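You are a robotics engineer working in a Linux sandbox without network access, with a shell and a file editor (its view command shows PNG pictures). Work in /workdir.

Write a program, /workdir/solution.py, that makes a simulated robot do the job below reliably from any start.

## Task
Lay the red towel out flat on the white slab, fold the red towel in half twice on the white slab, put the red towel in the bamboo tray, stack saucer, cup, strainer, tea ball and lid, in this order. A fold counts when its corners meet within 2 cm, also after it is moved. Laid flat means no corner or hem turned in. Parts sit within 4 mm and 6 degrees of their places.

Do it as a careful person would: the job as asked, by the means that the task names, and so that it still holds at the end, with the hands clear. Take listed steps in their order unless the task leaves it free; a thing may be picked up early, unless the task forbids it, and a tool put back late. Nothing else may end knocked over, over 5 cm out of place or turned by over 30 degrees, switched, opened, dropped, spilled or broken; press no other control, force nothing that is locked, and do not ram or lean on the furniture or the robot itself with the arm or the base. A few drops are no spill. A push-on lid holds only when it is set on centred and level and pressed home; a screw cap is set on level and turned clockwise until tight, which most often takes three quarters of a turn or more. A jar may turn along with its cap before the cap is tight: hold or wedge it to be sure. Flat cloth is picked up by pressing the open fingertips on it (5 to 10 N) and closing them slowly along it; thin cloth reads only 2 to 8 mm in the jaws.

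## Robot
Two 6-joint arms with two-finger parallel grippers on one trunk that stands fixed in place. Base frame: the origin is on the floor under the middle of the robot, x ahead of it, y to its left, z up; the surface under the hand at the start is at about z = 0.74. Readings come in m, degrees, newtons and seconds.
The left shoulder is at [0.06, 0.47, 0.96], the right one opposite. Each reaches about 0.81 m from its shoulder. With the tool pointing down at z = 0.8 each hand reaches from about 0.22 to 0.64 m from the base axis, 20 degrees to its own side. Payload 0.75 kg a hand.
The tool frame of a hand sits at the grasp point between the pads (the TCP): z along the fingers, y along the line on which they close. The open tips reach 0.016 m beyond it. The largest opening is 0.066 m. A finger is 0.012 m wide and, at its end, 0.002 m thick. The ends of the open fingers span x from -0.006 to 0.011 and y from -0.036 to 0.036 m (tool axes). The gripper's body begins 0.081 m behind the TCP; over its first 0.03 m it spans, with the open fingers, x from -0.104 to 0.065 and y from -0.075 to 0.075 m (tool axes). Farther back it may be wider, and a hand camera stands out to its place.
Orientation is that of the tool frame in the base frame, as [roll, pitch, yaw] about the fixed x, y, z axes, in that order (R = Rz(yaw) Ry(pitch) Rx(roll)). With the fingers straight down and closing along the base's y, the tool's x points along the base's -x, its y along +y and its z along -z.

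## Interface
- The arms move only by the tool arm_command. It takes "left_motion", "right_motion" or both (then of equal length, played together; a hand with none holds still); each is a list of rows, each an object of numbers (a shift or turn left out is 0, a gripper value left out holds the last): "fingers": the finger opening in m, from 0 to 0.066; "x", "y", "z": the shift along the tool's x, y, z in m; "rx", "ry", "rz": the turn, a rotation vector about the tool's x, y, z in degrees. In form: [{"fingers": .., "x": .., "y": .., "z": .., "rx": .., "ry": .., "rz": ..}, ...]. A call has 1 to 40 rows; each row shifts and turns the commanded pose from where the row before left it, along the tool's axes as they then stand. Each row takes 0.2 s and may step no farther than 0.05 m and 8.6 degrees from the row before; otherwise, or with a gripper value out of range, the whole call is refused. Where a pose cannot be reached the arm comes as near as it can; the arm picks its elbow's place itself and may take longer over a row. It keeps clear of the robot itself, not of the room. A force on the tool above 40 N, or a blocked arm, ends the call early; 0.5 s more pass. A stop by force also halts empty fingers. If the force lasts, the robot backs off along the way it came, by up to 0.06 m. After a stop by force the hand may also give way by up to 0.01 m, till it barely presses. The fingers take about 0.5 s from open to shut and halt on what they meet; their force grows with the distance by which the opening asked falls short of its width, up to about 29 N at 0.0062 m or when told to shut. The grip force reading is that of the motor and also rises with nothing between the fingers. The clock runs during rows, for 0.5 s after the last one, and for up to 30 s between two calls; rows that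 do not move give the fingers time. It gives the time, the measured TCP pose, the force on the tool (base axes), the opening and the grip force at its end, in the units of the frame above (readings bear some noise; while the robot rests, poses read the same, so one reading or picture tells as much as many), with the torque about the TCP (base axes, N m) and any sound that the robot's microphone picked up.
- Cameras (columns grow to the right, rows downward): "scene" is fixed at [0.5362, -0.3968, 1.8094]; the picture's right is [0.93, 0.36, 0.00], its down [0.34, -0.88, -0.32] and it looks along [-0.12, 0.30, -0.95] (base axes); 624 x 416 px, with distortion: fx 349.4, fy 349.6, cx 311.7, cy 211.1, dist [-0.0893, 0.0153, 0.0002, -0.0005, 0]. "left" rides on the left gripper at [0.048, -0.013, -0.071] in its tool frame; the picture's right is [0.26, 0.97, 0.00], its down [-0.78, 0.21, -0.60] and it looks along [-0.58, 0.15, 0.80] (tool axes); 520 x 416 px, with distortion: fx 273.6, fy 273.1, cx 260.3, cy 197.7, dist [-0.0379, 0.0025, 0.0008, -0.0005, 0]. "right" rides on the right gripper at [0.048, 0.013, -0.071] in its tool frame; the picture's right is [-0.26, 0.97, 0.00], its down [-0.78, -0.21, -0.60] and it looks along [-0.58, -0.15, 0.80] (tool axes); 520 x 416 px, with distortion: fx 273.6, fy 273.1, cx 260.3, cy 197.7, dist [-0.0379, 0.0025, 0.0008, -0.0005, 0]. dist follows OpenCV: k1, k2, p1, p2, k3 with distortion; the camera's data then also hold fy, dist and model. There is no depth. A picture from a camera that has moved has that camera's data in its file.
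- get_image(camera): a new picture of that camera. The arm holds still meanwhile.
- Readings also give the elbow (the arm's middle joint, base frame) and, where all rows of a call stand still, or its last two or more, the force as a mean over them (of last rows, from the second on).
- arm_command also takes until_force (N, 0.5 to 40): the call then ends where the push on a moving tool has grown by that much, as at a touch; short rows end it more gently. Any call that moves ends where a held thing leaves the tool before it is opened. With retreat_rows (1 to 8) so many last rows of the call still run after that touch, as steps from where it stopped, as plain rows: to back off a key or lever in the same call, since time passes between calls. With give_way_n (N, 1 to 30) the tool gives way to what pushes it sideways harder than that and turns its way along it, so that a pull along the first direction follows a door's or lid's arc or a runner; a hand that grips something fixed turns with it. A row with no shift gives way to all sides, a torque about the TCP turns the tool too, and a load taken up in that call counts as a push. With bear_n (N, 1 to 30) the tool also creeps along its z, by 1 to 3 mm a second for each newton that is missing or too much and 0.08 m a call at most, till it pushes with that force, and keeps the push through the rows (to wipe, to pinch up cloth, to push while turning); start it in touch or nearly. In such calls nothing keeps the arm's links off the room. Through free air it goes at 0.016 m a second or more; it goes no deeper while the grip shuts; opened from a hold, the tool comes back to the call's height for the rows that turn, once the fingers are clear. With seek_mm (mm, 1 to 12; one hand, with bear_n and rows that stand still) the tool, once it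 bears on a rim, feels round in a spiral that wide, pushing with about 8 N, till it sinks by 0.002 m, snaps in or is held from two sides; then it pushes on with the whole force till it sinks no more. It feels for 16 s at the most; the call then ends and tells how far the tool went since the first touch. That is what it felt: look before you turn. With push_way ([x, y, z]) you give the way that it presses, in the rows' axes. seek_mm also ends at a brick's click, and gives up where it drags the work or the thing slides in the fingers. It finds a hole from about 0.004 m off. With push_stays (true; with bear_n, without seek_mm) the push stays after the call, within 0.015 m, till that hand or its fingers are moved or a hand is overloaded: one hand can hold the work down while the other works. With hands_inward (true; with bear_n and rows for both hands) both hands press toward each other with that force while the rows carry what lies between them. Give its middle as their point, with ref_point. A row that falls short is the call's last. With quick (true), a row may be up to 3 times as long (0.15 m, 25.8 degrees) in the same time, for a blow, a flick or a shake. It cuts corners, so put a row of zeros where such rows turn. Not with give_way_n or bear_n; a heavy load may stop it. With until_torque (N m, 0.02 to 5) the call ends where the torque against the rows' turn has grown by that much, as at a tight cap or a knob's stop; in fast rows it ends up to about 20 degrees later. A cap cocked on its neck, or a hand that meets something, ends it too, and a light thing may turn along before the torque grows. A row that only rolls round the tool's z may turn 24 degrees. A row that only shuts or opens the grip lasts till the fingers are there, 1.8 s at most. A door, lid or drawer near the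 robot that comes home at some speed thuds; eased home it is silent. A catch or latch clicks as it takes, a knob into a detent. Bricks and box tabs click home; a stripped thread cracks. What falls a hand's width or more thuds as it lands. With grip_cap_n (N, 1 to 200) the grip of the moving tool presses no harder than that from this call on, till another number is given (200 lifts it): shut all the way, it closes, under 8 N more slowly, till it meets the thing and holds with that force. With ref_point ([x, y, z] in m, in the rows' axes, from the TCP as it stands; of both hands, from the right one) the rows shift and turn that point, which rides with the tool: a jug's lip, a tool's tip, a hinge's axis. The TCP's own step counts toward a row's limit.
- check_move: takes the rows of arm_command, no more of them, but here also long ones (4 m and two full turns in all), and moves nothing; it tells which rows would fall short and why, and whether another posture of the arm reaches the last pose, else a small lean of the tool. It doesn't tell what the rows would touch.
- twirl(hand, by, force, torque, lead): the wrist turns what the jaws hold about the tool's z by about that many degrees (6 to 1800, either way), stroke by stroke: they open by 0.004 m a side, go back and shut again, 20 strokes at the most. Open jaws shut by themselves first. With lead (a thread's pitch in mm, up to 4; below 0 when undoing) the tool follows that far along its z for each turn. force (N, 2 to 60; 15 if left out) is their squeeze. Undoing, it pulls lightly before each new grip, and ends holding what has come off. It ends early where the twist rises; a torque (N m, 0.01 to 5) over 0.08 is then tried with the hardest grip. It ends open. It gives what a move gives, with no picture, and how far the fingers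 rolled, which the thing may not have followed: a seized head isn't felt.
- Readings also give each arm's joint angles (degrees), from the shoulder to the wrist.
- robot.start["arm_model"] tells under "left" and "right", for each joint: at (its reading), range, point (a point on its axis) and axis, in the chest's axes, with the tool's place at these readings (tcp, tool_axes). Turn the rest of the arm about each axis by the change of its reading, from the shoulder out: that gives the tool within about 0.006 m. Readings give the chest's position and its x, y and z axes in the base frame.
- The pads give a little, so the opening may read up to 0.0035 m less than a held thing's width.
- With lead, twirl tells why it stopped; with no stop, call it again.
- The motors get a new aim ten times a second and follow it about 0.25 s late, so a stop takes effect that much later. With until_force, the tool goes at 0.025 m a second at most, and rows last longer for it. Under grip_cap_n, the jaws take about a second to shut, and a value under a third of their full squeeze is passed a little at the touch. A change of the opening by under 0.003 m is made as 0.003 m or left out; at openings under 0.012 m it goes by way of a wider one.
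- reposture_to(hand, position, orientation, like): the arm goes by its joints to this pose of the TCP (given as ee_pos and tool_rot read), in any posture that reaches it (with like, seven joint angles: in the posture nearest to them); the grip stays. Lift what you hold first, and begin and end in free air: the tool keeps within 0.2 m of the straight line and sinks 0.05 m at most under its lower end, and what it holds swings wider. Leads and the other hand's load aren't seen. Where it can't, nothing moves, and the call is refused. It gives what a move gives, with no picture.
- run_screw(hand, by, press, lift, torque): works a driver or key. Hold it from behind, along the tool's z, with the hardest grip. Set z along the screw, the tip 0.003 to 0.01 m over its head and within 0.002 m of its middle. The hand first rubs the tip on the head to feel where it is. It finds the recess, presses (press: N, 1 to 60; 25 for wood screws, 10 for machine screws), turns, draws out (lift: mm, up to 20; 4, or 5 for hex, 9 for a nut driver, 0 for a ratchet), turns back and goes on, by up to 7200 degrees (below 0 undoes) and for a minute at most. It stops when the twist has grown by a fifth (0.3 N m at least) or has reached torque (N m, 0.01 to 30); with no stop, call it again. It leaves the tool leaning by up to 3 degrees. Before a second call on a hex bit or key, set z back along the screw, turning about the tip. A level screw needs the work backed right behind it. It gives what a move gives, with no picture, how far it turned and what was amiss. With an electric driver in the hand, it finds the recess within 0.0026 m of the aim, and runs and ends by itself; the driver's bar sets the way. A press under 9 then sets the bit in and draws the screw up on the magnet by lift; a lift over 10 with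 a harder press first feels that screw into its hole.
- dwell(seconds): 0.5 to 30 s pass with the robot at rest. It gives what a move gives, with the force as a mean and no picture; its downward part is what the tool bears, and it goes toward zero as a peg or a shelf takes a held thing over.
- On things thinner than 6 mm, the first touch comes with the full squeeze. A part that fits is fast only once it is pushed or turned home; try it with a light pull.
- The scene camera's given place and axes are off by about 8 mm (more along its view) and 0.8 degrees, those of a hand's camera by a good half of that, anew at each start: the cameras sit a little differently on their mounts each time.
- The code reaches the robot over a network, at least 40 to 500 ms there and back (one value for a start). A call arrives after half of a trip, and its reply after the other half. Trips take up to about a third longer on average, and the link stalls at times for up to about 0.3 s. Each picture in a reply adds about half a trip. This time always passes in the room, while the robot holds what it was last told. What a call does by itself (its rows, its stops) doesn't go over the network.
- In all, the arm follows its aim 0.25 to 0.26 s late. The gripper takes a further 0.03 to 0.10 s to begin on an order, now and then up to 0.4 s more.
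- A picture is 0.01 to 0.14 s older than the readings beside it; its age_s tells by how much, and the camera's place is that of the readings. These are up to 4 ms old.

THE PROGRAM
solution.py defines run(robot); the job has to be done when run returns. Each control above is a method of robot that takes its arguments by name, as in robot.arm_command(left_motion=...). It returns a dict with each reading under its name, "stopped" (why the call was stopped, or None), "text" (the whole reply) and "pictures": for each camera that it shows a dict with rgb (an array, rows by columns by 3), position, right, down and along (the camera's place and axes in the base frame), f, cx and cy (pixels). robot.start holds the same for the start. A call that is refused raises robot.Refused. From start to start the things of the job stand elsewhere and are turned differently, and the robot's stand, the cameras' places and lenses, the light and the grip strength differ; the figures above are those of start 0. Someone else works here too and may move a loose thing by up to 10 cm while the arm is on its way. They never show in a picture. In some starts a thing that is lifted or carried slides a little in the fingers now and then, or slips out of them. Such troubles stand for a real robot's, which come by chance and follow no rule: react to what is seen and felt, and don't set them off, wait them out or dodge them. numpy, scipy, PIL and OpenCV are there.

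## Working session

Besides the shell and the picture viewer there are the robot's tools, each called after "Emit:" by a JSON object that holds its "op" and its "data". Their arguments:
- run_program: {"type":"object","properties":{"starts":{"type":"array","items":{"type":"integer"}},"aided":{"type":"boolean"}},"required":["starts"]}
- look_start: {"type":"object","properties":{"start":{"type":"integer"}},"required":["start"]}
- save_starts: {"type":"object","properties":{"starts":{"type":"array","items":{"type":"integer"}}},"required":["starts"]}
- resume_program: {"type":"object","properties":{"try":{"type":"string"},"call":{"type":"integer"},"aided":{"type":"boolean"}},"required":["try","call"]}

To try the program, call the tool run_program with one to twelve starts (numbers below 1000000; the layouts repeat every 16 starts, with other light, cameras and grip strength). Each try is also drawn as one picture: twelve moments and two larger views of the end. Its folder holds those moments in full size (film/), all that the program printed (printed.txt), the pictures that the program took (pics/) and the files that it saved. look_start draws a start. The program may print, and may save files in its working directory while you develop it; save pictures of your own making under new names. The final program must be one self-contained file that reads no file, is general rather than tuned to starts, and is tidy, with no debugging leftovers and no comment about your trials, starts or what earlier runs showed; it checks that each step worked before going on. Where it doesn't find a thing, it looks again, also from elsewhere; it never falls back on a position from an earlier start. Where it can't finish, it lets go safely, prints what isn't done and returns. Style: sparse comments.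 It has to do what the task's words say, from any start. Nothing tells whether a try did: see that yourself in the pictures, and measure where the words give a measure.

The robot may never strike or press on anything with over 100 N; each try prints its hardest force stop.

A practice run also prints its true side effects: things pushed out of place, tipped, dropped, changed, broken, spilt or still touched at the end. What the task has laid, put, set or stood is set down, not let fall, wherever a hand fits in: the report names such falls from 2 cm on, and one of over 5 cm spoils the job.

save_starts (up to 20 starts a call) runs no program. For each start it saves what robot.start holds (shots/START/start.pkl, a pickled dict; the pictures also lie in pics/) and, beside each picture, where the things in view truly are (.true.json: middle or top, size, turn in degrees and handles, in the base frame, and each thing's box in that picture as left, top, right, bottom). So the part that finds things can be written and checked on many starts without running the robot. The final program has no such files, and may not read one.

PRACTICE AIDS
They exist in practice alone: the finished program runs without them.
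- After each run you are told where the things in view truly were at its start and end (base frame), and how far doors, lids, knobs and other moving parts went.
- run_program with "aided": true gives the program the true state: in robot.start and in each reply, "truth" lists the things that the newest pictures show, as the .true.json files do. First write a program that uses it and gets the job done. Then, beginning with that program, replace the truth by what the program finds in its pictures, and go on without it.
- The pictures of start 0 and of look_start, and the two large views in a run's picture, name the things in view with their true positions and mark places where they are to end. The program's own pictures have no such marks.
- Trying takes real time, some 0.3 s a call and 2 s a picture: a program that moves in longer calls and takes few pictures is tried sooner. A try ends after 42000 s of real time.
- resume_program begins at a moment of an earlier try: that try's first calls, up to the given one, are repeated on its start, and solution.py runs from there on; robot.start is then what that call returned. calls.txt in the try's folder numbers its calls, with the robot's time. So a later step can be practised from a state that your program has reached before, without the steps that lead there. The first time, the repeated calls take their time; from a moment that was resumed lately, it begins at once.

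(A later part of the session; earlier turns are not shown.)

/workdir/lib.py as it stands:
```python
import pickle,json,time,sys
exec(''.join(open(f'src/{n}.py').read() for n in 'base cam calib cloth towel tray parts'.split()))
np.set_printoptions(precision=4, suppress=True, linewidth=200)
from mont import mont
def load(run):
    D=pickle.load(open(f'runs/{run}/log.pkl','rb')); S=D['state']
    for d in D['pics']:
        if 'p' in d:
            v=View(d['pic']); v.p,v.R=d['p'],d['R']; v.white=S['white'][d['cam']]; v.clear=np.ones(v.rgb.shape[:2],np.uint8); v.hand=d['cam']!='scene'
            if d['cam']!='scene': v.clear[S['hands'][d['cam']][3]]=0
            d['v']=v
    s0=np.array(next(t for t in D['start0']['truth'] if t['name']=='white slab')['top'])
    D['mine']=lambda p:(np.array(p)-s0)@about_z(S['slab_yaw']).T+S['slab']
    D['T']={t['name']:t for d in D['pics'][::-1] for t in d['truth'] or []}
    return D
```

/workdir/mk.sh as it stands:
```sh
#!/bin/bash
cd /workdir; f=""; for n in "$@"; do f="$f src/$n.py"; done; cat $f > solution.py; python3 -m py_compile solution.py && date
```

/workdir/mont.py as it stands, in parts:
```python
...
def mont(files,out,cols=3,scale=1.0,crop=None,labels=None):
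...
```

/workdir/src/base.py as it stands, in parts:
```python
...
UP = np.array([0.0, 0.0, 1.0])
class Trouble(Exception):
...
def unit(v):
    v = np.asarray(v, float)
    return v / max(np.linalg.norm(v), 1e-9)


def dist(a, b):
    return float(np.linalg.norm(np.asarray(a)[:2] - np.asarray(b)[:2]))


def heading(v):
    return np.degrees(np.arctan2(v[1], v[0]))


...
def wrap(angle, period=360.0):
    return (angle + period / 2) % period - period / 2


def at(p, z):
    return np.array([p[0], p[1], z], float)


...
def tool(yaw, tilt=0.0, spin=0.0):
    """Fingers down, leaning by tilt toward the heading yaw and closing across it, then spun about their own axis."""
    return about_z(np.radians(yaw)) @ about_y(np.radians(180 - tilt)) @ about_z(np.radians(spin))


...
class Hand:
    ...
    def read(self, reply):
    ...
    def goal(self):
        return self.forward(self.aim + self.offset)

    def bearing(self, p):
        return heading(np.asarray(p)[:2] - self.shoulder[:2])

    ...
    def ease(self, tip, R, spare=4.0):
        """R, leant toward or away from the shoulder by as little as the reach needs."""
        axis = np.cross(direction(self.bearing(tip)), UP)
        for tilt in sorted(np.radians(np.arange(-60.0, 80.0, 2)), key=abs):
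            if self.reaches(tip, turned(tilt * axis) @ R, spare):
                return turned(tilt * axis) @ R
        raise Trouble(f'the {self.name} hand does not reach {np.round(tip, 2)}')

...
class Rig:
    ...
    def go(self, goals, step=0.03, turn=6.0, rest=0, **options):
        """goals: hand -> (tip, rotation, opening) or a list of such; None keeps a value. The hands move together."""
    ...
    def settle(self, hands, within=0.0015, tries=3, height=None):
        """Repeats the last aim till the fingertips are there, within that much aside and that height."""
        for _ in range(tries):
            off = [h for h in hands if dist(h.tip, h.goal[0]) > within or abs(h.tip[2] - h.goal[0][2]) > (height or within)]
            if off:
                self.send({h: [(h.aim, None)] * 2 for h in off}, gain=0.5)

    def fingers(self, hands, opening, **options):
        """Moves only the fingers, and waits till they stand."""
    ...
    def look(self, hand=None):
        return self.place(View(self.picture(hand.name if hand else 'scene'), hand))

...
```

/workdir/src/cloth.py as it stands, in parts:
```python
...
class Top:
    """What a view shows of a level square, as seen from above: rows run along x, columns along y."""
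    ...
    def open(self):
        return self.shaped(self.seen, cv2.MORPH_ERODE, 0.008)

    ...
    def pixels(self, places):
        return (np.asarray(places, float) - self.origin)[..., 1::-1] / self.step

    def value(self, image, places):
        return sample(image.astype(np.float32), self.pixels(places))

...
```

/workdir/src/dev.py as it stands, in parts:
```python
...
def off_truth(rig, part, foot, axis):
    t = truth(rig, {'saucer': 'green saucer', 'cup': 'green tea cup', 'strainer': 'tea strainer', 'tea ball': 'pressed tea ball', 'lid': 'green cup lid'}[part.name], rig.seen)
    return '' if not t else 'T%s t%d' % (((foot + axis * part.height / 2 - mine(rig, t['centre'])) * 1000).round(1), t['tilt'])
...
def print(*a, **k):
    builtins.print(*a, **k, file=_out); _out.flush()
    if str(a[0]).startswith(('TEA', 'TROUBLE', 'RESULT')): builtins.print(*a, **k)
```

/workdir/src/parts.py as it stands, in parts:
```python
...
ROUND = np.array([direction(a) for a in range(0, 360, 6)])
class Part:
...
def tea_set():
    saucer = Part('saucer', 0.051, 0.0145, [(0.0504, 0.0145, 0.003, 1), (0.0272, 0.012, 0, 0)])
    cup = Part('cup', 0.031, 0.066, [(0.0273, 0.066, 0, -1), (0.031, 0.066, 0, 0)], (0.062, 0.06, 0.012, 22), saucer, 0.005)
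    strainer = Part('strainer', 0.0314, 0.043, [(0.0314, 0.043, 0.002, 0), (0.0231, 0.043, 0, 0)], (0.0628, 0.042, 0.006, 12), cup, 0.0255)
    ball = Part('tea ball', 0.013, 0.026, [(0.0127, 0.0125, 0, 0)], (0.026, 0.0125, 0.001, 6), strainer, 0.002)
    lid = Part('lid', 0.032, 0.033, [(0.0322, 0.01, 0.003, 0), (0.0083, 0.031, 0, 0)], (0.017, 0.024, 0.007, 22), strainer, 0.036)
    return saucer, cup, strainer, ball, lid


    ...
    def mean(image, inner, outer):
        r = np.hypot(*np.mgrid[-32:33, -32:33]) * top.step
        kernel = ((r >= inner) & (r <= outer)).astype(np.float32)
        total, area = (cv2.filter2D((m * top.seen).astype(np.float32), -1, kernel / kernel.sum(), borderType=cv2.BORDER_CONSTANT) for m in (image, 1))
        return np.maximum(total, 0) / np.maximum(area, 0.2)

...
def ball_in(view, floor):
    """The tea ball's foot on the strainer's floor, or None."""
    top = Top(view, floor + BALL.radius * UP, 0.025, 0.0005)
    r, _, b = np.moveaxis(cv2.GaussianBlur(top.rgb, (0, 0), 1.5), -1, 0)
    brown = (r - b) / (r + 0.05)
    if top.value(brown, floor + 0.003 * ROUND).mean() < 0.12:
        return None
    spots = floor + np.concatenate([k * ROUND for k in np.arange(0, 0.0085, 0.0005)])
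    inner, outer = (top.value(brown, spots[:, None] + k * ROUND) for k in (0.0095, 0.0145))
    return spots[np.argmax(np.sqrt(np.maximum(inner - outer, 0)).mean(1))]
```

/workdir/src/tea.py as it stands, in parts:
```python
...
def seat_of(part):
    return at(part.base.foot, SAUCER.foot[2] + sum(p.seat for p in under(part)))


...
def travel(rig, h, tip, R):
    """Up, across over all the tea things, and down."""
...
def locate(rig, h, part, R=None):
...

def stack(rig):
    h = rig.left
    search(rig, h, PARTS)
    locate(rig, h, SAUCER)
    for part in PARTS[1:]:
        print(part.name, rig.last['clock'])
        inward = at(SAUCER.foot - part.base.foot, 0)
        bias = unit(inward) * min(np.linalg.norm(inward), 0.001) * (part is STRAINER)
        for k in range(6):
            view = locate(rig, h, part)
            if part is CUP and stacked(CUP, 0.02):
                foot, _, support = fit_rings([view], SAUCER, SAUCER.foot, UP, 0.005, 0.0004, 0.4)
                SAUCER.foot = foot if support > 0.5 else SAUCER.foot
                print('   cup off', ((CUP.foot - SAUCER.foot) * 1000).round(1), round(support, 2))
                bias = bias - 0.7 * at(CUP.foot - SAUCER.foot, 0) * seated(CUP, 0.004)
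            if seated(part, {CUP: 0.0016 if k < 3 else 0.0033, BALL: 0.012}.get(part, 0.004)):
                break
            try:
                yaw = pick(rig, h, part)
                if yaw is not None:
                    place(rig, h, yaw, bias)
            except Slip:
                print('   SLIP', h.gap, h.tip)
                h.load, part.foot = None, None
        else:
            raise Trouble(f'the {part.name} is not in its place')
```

```bash
cd /workdir && python3 - <<'E'
exec(open('lib.py').read())
for s in (1,2,7,8,9,10,11,12):
    D=load(f'066_start{s}'); T={}; P=D['pics']; o=''
    for k,d in enumerate(P):
        now={t['name']:t for t in d['truth'] or []}; T.update(now)
        if 'pressed tea ball' in now and dist(T['pressed tea ball']['centre'],T['tea strainer']['centre'])<0.012 and d['tag']!='low':
            b=T['pressed tea ball']; o+=' | %s %s t%d y%d'%(d['tag'][:7],((np.array(b['centre'])-T['tea strainer']['centre'])*1000).round().astype(int).tolist(),b['tilt'],b['yaw'])
    print(s,o)
E
grep -h "ball \[\|SLIP\|moved\|cup off\|in hand" runs/066_start*/mine.txt | cut -c1-120
```

```text
1  | down [2, 2, 12] t13 y-84 | see tea [-7, 0, -7] t40 y-85 | see lid [-7, 0, -7] t40 y-85 | above [-7, 0, -7] t40 y-85 | see str [-7, 0, -7] t40 y-85 | down [-7, 0, -8] t40 y-85 | see lid [-7, 0, -7] t40 y-85
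2  | down [2, -1, 12] t14 y-102 | see tea [-5, -4, -7] t25 y-105 | see lid [-5, -4, -7] t25 y-105 | above [-5, -4, -7] t25 y-105 | see str [-5, -4, -7] t25 y-105 | down [-6, -4, -7] t25 y-105 | see lid [-6, -4, -7] t25 y-105
7  | down [4, -2, 11] t15 y-92 | see tea [6, -1, -7] t25 y-88 | see lid [6, -1, -7] t25 y-88 | above [6, -1, -7] t25 y-88 | see str [6, -1, -7] t25 y-88 | down [5, -2, -7] t25 y-88 | see lid [5, -2, -7] t25 y-88
8  | down [2, -1, 14] t12 y-97 | see tea [-7, -1, -7] t41 y-86 | see lid [-7, -1, -7] t41 y-86 | above [-7, -1, -7] t41 y-86 | see str [-7, -1, -7] t41 y-86 | down [-7, 0, -7] t41 y-86 | see lid [-7, 0, -7] t40 y-86
9  | down [3, -1, 14] t14 y-100 | see tea [-4, 5, -7] t25 y-133 | see lid [-4, 5, -7] t25 y-133 | above [-4, 5, -7] t25 y-133 | see str [-4, 5, -7] t25 y-133 | down [-3, 4, -7] t33 y-132 | see lid [-4, 5, -7] t25 y-133
10  | down [1, -2, 16] t12 y-111 | see tea [-7, 1, -8] t39 y160 | see lid [-7, 1, -8] t39 y160 | above [-7, 1, -8] t39 y160 | see str [-7, 1, -8] t39 y160 | down [-7, 1, -8] t39 y160 | see lid [-7, 1, -8] t39 y160
11  | down [1, 0, 12] t15 y-100 | see tea [1, 7, -8] t32 y-152 | see lid [1, 7, -8] t32 y-152 | above [1, 7, -8] t32 y-152 | see str [1, 7, -8] t32 y-152 | down [1, 7, -8] t32 y-152 | see lid [1, 7, -8] t32 y-152
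12  | down [0, 0, 15] t8 y-94 | see tea [1, -7, -5] t70 y-24 | see lid [1, -7, -5] t70 y-24 | above [1, -7, -5] t70 y-24 | see str [1, -7, -5] t70 y-24 | down [0, -7, -7] t33 y-51 | see lid [0, -7, -7] t33 y-51
   cup off [ 1.6 -0.5  6.1] 0.59
   cup off [-0.4  0.9  6.2] 0.54
   SLIP 0.0004 [0.5015 0.3007 0.7981]
   spot tea ball [0.502  0.3    0.7584] 0.46
   ball [-5.   0.5  0. ] T[2.5 0.6 1.1] t40
   in hand low [0.8 0.  3.4] [-4.3 -0.1 -0.1] [0.56 0.9 ] 0.016 T[ 0.2 -0.2  3.4] t2
   cup off [-1.4 -0.4  5.7] 0.56
   ball [-3.7  1.6  0. ] T[ 1.4 -0.   0.4] t39
   cup off [-0.4  1.5  5.6] 0.55
   ball [1.4 4.3 0. ] T[ 0.2 -3.2  1.3] t32
   in hand see strainer [0.4 0.5 2.6] [-0.1 -0.1 -0. ] [0.87 0.71] 0.016 T[ 1.  -0.1 -0.1] t3
   cup off [-0.   0.7  5.2] 0.53
   ball [ 2.5 -4.3  0. ] T[ 1.2  3.  -2.3] t70
   in hand see strainer [ 2.5 -0.9  1. ] [0. 0. 0.] [0.77 0.75] 0.0154 T[ 1.8 -0.  -2.1] t3
   cup off [ 0.5 -0.2  5.5] 0.57
   ball [-4.  -4.5  0. ] T[ 1.5 -0.5  0.5] t25
   cup off [-1.1  0.   6. ] 0.53
   ball [4.  0.4 0. ] T[ 1.3  0.4 -0.3] t25
   in hand see strainer [ 2.2 -0.9  1.3] [-0.1  0.  -0. ] [0.64 0.69] 0.0159 T[ 0.3 -0.5 -1.2] t2
   cup off [ 0.1 -1.1  5.7] 0.57
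   ball [-4.5 -0.5  0. ] T[2.5 1.2 0.1] t41
   in hand low [-0.   0.2  0.2] [-0.1 -0.2 -0. ] [0.46 0.46] 0.0608 T[-1.  -1.4  1. ] t1
   cup off [0.8 1.2 5.7] 0.54
   ball [-3.   5.2  0. ] T[ 1.9 -0.6  0.8] t25
   in hand see strainer [ 2.5 -0.1  2.2] [-2.8 -1.4 -0.1] [0.68 0.83] 0.0153 T[ 2.  -0.1  0.9] t3
```

```bash
cd /workdir && cat > t7.py <<'E'
exec(open('lib.py').read())
S=[]
for run in sys.argv[1:]:
    D=load(run); T={}; P=D['pics']
    for k,d in enumerate(P):
        T.update({t['name']:t for t in d['truth'] or []})
        if d['tag']=='see tea ball' and dist(T['tea strainer']['centre'],T['pressed tea ball']['centre'])<0.012:
            S.append((d['v'],D['mine'](T['tea strainer']['centre'])-0.0195*UP,D['mine'](T['pressed tea ball']['centre'])))
def cand(v,floor,mode,ri,ro):
    top = Top(v, floor + 0.0125 * UP, 0.03, 0.0005)
    rgb=cv2.GaussianBlur(top.rgb, (0, 0), 1.5); r, g, b = np.moveaxis(rgb, -1, 0)
    brown = (r - b) / (r + 0.05)
    im={'brown':brown,'blue':-np.log(b+0.05),'mix':brown-0.5*np.log(b+0.05)}[mode]
    spots = floor + np.concatenate([k * ROUND for k in np.arange(0, 0.008, 0.0005)])
    inner, outer = (top.value(im, spots[:, None] + k * ROUND) for k in (ri, ro))
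    return spots[np.argmax(np.sqrt(np.maximum(inner - outer, 0)).mean(1))]
for m in [('brown',.0095,.0145),('brown',.011,.014),('brown',.012,.0145),('blue',.0115,.014),('blue',.012,.0145),('mix',.0115,.014),('mix',.012,.0145),('mix',.011,.0135)]:
    E=np.array([(cand(v,f,*m)-b)[:2]*1000 for v,f,b in S]); print(m,E.mean(0).round(1),np.linalg.norm(E,axis=1).round(1))
ims=[]
for v,f,b in S:
    top=Top(v,f+0.0125*UP,0.03,0.00025); im=np.clip(top.rgb[...,::-1]*400,0,255).astype(np.uint8); cv2.circle(im,tuple(top.pixels(b).astype(int)),52,(0,255,255)); ims.append(im)
mont(ims,'v/m.png',6,1)
E
python3 t7.py 064_start{0,3} 065_start{5,14,9,7} 066_start{1,2,7,8,9,10,11,12}
```

```text
('brown', 0.0095, 0.0145) [ 0.3 -0.9] [ 2.7  5.6  5.5  7.1  8.1  8.1  1.5  2.   1.8  0.3  4.5  8.4 10.4 10.4 10.4  1.5  3.1  2.1  1.   2.7  2.1  1.1  3.4  3.4]
('brown', 0.011, 0.014) [-0.4 -0.7] [ 2.2  5.6  6.3  7.1  8.1  8.1  0.8  0.9  1.1  0.5  4.5 10.4 10.5 10.4 10.5  2.   2.1  1.7  1.9  1.4  1.4  0.4  0.7  2.3]
('brown', 0.012, 0.0145) [-1.1 -1.5] [ 1.   5.6  4.9  7.1  8.1  8.1  2.3  1.2  1.4  1.5  4.5 10.3 10.5 10.2 10.5  3.   0.1  1.2  1.4  0.5  0.9  0.5  0.5  1.1]
('blue', 0.0115, 0.014) [ 0.6 -0.8] [ 1.7 13.9 14.5  3.3  8.1  8.1  0.7  0.9  1.1  7.   4.5  4.6  9.6  4.5  8.9  2.   1.5  0.4  3.3  0.3  1.   0.5  4.6  6.2]
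('blue', 0.012, 0.0145) [ 0.7 -1. ] [ 1.3 13.9 14.2  6.4  8.1  8.1  1.4  0.9  1.5  6.7  4.5  4.6  9.6  4.5  8.9  1.   1.5  0.4  2.4  0.3  1.   0.6  0.5  5.3]
('mix', 0.0115, 0.014) [ 0. -1.] [ 1.7  5.6  5.6  7.1  8.1  8.1  0.7  0.9  1.4  0.   4.5  4.6 10.4  4.5 10.   2.   1.5  0.4  3.3  0.3  1.   0.6  1.1  6.2]
('mix', 0.012, 0.0145) [-0. -1.] [ 1.3  4.8  5.6  7.1  8.1  8.1  1.4  1.2  1.4  0.5  4.5  4.6 10.5  4.5 10.5  1.   1.5  0.4  2.4  0.3  1.   0.6  0.5  6. ]
('mix', 0.011, 0.0135) [-0.  -1.2] [ 1.7 14.5  6.3  6.4  8.1  8.1  0.7  0.9  0.8  7.5  4.5  4.6 10.4  4.5 10.5  2.5  1.5  0.4  3.4  0.3  1.   0.6  1.9  6.9]
```

```bash
cd /workdir && python3 - <<'E'
s=open('src/parts.py').read()
s=s.replace("for k in (0.0095, 0.0145)","for k in (0.012, 0.0145)").replace("np.arange(0, 0.0085, 0.0005)","np.arange(0, 0.008, 0.0005)").replace("(0.026, 0.0125, 0.001, 6)","(0.026, 0.0125, 0.0025, 6)")
open('src/parts.py','w').write(s)
s=open('src/tea.py').read()
s=s.replace('''def stack(rig):''','''def centre_ball(rig, h):
    """Rolls the ball to the strainer's middle under the shut fingertips."""
    for _ in range(5):
        off = at(BALL.foot - seat_of(BALL), 0)
        if np.linalg.norm(off) < 0.0028:
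            return
        crown = seat_of(BALL) + (BALL.height - 0.001) * UP
        R = h.ease(crown, tool(h.bearing(crown) + wrap(heading(off) - h.bearing(crown), 180)))
        start = crown + off + 0.002 * unit(off) + 0.005 * abs(R[2, 0]) * UP
        travel(rig, h, start + 0.03 * UP, R)
        rig.fingers([h], 0)
        rig.go({h: (start + 0.004 * UP, R)}, step=0.008)
        rig.settle([h], 0.0012, 5)
        rig.go({h: (start - 0.0015 * UP, R)}, step=0.003, free=False)
        a = (h.tip - start) * 1000, h.force
        rig.go({h: (start - 0.0015 * UP - 1.9 * off, R)}, step=0.003, rest=1, free=False)
        print('   roll', a[0].round(1), a[1], ((h.tip - h.goal[0]) * 1000).round(1), h.force)
        rig.look(h, 'rolled'); off_truth(rig, BALL, BALL.foot, UP) and print('    ', off_truth(rig, BALL, seat_of(BALL), UP))
        rig.go({h: [(h.goal[0] + 0.006 * UP,), (h.goal[0] + 0.04 * UP,)]}, step=0.005)
        locate(rig, h, BALL)


def stack(rig):''')
s=s.replace('''            raise Trouble(f'the {part.name} is not in its place')
''','''            raise Trouble(f'the {part.name} is not in its place')
        if part is BALL:
            centre_ball(rig, h)
''')
open('src/tea.py','w').write(s)
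E
./mk.sh base cam calib cloth dev parts tea e35
```

```text
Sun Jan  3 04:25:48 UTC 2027
```

Emit:
{"op": "run_program", "data": {"starts": [4,6,7,13,15], "aided": true}}

```text
start 4: the program ran to its end; ended at 240 s after 170 calls; force stops 0; side effects: none; picture: runs/067_start4/film.png
truly, at the start (base frame, m): red towel middle [0.569, 0.129, 0.764], its own corners [[0.626, 0.22, 0.741], [0.52, 0.125, 0.741], [0.514, 0.022, 0.741], [0.688, 0.154, 0.741]], 22% lying open; white slab top [0.448, 0.03, 0.74], turned -90.0 degrees; towel tray top [0.437, -0.258, 0.746], turned -76.0 degrees; green saucer middle [0.302, 0.361, 0.757], turned 94.0 degrees; green tea cup middle [0.408, 0.405, 0.783], turned -88.0 degrees; tea strainer middle [0.439, 0.311, 0.771], turned -88.0 degrees; pressed tea ball middle [0.526, 0.315, 0.762], turned -89.0 degrees; green cup lid middle [0.678, 0.369, 0.756], turned -109.0 degrees; tea board middle [0.412, 0.358, 0.747], turned -88.0 degrees; bamboo tray middle [0.437, -0.258, 0.751], turned -76.0 degrees
truly, at the end (base frame, m): red towel middle [0.569, 0.129, 0.764], its own corners [[0.626, 0.22, 0.741], [0.52, 0.125, 0.741], [0.514, 0.022, 0.741], [0.688, 0.154, 0.741]], 22% lying open; white slab top [0.448, 0.03, 0.74], turned -90.0 degrees; towel tray top [0.437, -0.258, 0.746], turned -76.0 degrees; green saucer middle [0.302, 0.361, 0.757], turned 94.0 degrees; green tea cup middle [0.304, 0.36, 0.788], turned -99.0 degrees; green cup lid middle [0.303, 0.359, 0.833], turned -128.0 degrees; tea board middle [0.412, 0.358, 0.747], turned -88.0 degrees; bamboo tray middle [0.437, -0.258, 0.751], turned -76.0 degrees
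TEA [('2.2', '31'), ('1.0', '14'), ('6.1', '-7'), ('1.0', '31')] 240.0

start 6: the program ran to its end; ended at 299 s after 170 calls; force stops 0; side effects: none; picture: runs/067_start6/film.png
truly, at the start (base frame, m): red towel middle [0.565, 0.076, 0.762], its own corners [[0.61, 0.183, 0.741], [0.508, 0.082, 0.742], [0.561, -0.024, 0.741], [0.677, 0.101, 0.749]], 19% lying open; white slab top [0.498, -0.02, 0.74], turned -90.0 degrees; towel tray top [0.459, -0.415, 0.746], turned -82.0 degrees; green saucer middle [0.325, 0.243, 0.757], turned 113.0 degrees; green tea cup middle [0.451, 0.369, 0.783], turned -90.0 degrees; tea strainer middle [0.469, 0.25, 0.771], turned -160.0 degrees; pressed tea ball middle [0.565, 0.274, 0.762], turned -92.0 degrees; green cup lid middle [0.586, 0.392, 0.766], turned -164.0 degrees; tea board middle [0.453, 0.322, 0.747], turned -90.0 degrees
truly, at the end (base frame, m): red towel middle [0.565, 0.076, 0.762], its own corners [[0.61, 0.183, 0.741], [0.508, 0.082, 0.742], [0.561, -0.024, 0.741], [0.677, 0.101, 0.749]], 19% lying open; white slab top [0.498, -0.02, 0.74], turned -90.0 degrees; towel tray top [0.459, -0.415, 0.746], turned -82.0 degrees; green saucer middle [0.325, 0.243, 0.757], turned 113.0 degrees; green tea cup middle [0.327, 0.242, 0.788], turned -115.0 degrees; green cup lid middle [0.325, 0.242, 0.833], turned 162.0 degrees; bamboo tray middle [0.459, -0.415, 0.751], turned -82.0 degrees; tea board middle [0.453, 0.322, 0.747], turned -90.0 degrees
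TEA [('2.2', '31'), ('1.0', '14'), ('7.2', '-8'), ('1.0', '31')] 297.8

start 7: the program ran to its end; ended at 209 s after 150 calls; force stops 0; side effects: none; picture: runs/067_start7/film.png
truly, at the start (base frame, m): red towel middle [0.567, 0.102, 0.761], its own corners [[0.609, 0.216, 0.742], [0.519, 0.11, 0.741], [0.555, -0.01, 0.741], [0.668, 0.121, 0.741]], 25% lying open; white slab top [0.448, 0.03, 0.74], turned -90.0 degrees; towel tray top [0.386, -0.348, 0.746], turned -88.0 degrees; green saucer middle [0.681, 0.282, 0.747], turned -93.0 degrees; green tea cup middle [0.311, 0.442, 0.783], turned 166.0 degrees; tea strainer middle [0.433, 0.316, 0.771], turned 85.0 degrees; pressed tea ball middle [0.51, 0.318, 0.762], turned -92.0 degrees; green cup lid middle [0.565, 0.407, 0.762], turned -7.0 degrees; tea board middle [0.399, 0.367, 0.747], turned -91.0 degrees; bamboo tray middle [0.386, -0.348, 0.751], turned -88.0 degrees
truly, at the end (base frame, m): red towel middle [0.567, 0.102, 0.761], its own corners [[0.609, 0.216, 0.742], [0.519, 0.11, 0.741], [0.555, -0.01, 0.741], [0.668, 0.121, 0.741]], 25% lying open; white slab top [0.448, 0.03, 0.74], turned -90.0 degrees; towel tray top [0.386, -0.348, 0.746], turned -88.0 degrees; green saucer middle [0.681, 0.282, 0.747], turned -93.0 degrees; green tea cup middle [0.681, 0.282, 0.778], turned 125.0 degrees; tea strainer middle [0.679, 0.283, 0.792], turned 92.0 degrees; green cup lid middle [0.679, 0.283, 0.823], turned -17.0 degrees; tea board middle [0.399, 0.367, 0.747], turned -91.0 degrees; bamboo tray middle [0.386, -0.348, 0.751], turned -88.0 degrees
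TEA [('0.0', '31'), ('2.2', '14'), ('1.0', '-7'), ('0.0', '31')] 209.0

start 13: the program ran to its end; ended at 174 s after 106 calls; force stops 0; side effects: none; picture: runs/067_start13/film.png
truly, at the start (base frame, m): red towel middle [0.619, 0.117, 0.763], its own corners [[0.618, 0.231, 0.741], [0.567, 0.093, 0.742], [0.647, 0.005, 0.741], [0.64, 0.204, 0.741]], 22% lying open; white slab top [0.498, 0.03, 0.74], turned -90.0 degrees; towel tray top [0.5, -0.37, 0.746], turned -73.0 degrees; green saucer middle [0.343, 0.299, 0.757], turned 68.0 degrees; green tea cup middle [0.471, 0.422, 0.783], turned -90.0 degrees; tea strainer middle [0.498, 0.327, 0.771], turned -90.0 degrees; pressed tea ball middle [0.585, 0.327, 0.762], turned -91.0 degrees; green cup lid middle [0.692, 0.3, 0.756], turned 114.0 degrees; bamboo tray middle [0.5, -0.37, 0.751], turned -73.0 degrees
truly, at the end (base frame, m): red towel middle [0.619, 0.117, 0.763], its own corners [[0.618, 0.231, 0.741], [0.567, 0.093, 0.742], [0.647, 0.005, 0.741], [0.64, 0.204, 0.741]], 22% lying open; white slab top [0.498, 0.03, 0.74], turned -90.0 degrees; towel tray top [0.5, -0.37, 0.746], turned -73.0 degrees; green saucer middle [0.343, 0.299, 0.757], turned 68.0 degrees; green tea cup middle [0.344, 0.301, 0.788], turned -107.0 degrees; tea strainer middle [0.346, 0.301, 0.802], turned -104.0 degrees; pressed tea ball middle [0.585, 0.327, 0.762], turned -91.0 degrees; green cup lid middle [0.692, 0.3, 0.756], turned 114.0 degrees; tea board middle [0.473, 0.375, 0.747], turned -90.0 degrees; bamboo tray middle [0.5, -0.37, 0.751], turned -73.0 degrees
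TROUBLE the strainer is not in its place

start 15: the program ran to its end; ended at 183 s after 129 calls; force stops 0; side effects: none; picture: runs/067_start15/film.png
truly, at the start (base frame, m): red towel middle [0.603, 0.144, 0.762], its own corners [[0.613, 0.263, 0.742], [0.553, 0.135, 0.741], [0.634, 0.024, 0.741], [0.643, 0.227, 0.741]], 22% lying open; white slab top [0.498, 0.03, 0.74], turned -90.0 degrees; towel tray top [0.483, -0.364, 0.746], turned -106.0 degrees; green saucer middle [0.391, 0.292, 0.757], turned 84.0 degrees; green tea cup middle [0.355, 0.416, 0.783], turned -65.0 degrees; tea strainer middle [0.501, 0.321, 0.771], turned -92.0 degrees; pressed tea ball middle [0.588, 0.318, 0.762], turned -94.0 degrees; green cup lid middle [0.616, 0.409, 0.766], turned 90.0 degrees; tea board middle [0.478, 0.37, 0.747], turned -92.0 degrees
truly, at the end (base frame, m): red towel middle [0.603, 0.144, 0.762], its own corners [[0.613, 0.263, 0.742], [0.553, 0.135, 0.741], [0.634, 0.024, 0.741], [0.643, 0.227, 0.741]], 22% lying open; white slab top [0.498, 0.03, 0.74], turned -90.0 degrees; towel tray top [0.483, -0.364, 0.746], turned -106.0 degrees; green saucer middle [0.391, 0.292, 0.757], turned 84.0 degrees; green tea cup middle [0.392, 0.292, 0.788], turned -93.0 degrees; green cup lid middle [0.392, 0.292, 0.833], turned 71.0 degrees; tea board middle [0.478, 0.37, 0.747], turned -92.0 degrees; bamboo tray middle [0.483, -0.364, 0.751], turned -106.0 degrees
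TEA [('1.0', '31'), ('0.0', '14'), ('2.0', '-8'), ('0.0', '31')] 182.7
```

```bash
cd /workdir && for s in 4 6 7 13 15; do echo == $s; grep -h "ball \[\|SLIP\|moved\|roll\|^     T" runs/067_start$s/mine.txt | cut -c1-120; done
```

```text
== 4
   ball [-7.   0.7  0. ] T[0.4 0.  0.6] t25
   roll [ 0.2 -0.4 -1.9] [-0.8  0.   6.2] [ 1.8 -3.5  1.3] [-5.4  0.2  5.4]
     T[-0.6  1.3 -0.4] t64
   ball [-6.5  0.7  0. ] T[-0.1 -0.   0.6] t25
   roll [-0.1  0.4 -1.6] [ 0.6 -1.3  4.6] [ 2.5 -1.2  1.5] [-5.   1.2  7.1]
     T[-0.6  1.3 -0.4] t63
   ball [-5.9  1.2  0. ] T[0.5 0.5 0.6] t25
   roll [-0.7  0.1 -1.5] [0.7 0.4 4.3] [ 0.7 -0.5  1. ] [-5.6  2.9  5.1]
     T[-0.6  1.3 -0.4] t57
   ball [-7.5  0.   0. ] T[-0.1  0.3  0.6] t26
   roll [-0.5 -0.7 -1.3] [ 0.3 -0.3  3.9] [ 1.4 -3.4  1.7] [-4.4  0.6  4.3]
     T[-0.6  1.3 -0.4] t66
   ball [-6.5 -0.7  0. ] T[-0.1  0.6  0.6] t25
   roll [-0.2 -0.1 -0.3] [ 0.5 -0.3  3.9] [ 0.6 -1.   1.1] [-4.   1.7  0.2]
     T[6.4 1.3 0.6] t25
   ball [-7.  0.  0.] T[-0.6  1.3  0.6] t25
== 6
   ball [-5.9  1.2  0. ] T[-1.2 -0.4 -0.2] t25
   roll [ 1.1 -1.1 -0.6] [ 1.4 -1.2  7.8] [-1.4 -1.5  2. ] [-6.3  3.4  5.4]
     T[-0.3  0.4 -0.2] t52
   ball [-6.4 -1.4  0. ] T[-0.7  0.   0.8] t32
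   roll [ 1.7 -0.   0.1] [ 1.4 -0.2  4.3] [ 1.1 -0.1  1.6] [-5.7  3.4  4. ]
     T[-0.3  0.4 -0.2] t52
   ball [-3.2  4.4  0. ] T[-0.6 -0.2 -0.2] t33
   roll [ 0.3 -0.2 -0.5] [ 1.2 -1.1  4.8] [-0.6 -0.6  2. ] [-7.   5.4  7. ]
     T[-0.3  1.4 -0.2] t52
   ball [-5.   2.2  0. ] T[-0.4 -0.4 -0.2] t25
   roll [ 0.4 -0.2 -0.3] [ 0.9 -1.2  5.5] [-0.1 -1.4  1.8] [-6.4  4.3  6.6]
     T[-0.3  0.4 -0.2] t52
   ball [-7.  0.  0.] T[-0.3 -0.6  0.8] t32
   roll [ 0.4 -0.7  0.1] [ 0.1 -0.6  6.5] [-1.  -0.9  2. ] [-3.6  2.7  7.4]
     T[-0.3  0.4 -1.2] t54
   ball [-4.3  2.5  0. ] T[-0.7 -0.1 -0.2] t25
== 7
   ball [ 2.9 -0.6  0. ] T[ 2.5 -1.6 -0.2] t25
   roll [-2.   0.1 -2.6] [ 5.7 -2.1  2.4] [-2.   1.1 -2.5] [20.2 -4.8 -1.5]
     T[-0.4 -1.   0.8] t25
   ball [ 1.9 -0.6  0. ] T[ 1.5 -1.6 -0.2] t25
== 13
   SLIP 0.0569 [0.3495 0.2987 0.8614]
== 15
   ball [0.3 1.5 0. ] T[ 0.3 -0.4 -0.7] t25
```

```bash
cd /workdir && ls && wc -l src/*.py && cat mk.sh
```

```text
__pycache__
an1.py
an2.py
an3.py
an4.py
an5.py
an6.py
an7.py
an8.py
g.py
hv.py
lay.py
lib.py
mk.sh
mont.py
off.py
pics
pin.py
runs
sh.py
shots
solution.py
src
start0
t1.py
t2.py
t3.py
t4.py
t5.py
t6.py
t7.py
v
variant.txt
z.py
   287 src/base.py
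   118 src/calib.py
   111 src/cam.py
    98 src/cloth.py
    95 src/dev.py
    28 src/e1.py
    28 src/e10.py
    29 src/e11.py
    33 src/e12.py
    15 src/e13.py
    29 src/e14.py
    27 src/e15.py
    30 src/e16.py
    32 src/e17.py
    23 src/e18.py
    20 src/e19.py
    53 src/e2.py
    17 src/e20.py
    15 src/e21.py
    38 src/e22.py
    29 src/e23.py
    23 src/e24.py
    11 src/e25.py
    31 src/e26.py
    21 src/e27.py
    13 src/e28.py
    16 src/e29.py
    17 src/e3.py
    23 src/e30.py
    23 src/e31.py
    16 src/e32.py
    36 src/e33.py
    14 src/e34.py
     4 src/e35.py
    18 src/e4.py
    44 src/e5.py
    53 src/e6.py
    22 src/e7.py
    35 src/e8.py
     8 src/e9.py
   155 src/fold.py
   173 src/fold_old.py
   174 src/parts.py
   300 src/tea.py
   193 src/towel.py
    56 src/tray.py
    73 src/x.py
  2707 total
#!/bin/bash
cd /workdir; f=""; for n in "$@"; do f="$f src/$n.py"; done; cat $f > solution.py; python3 -m py_compile solution.py && date
```

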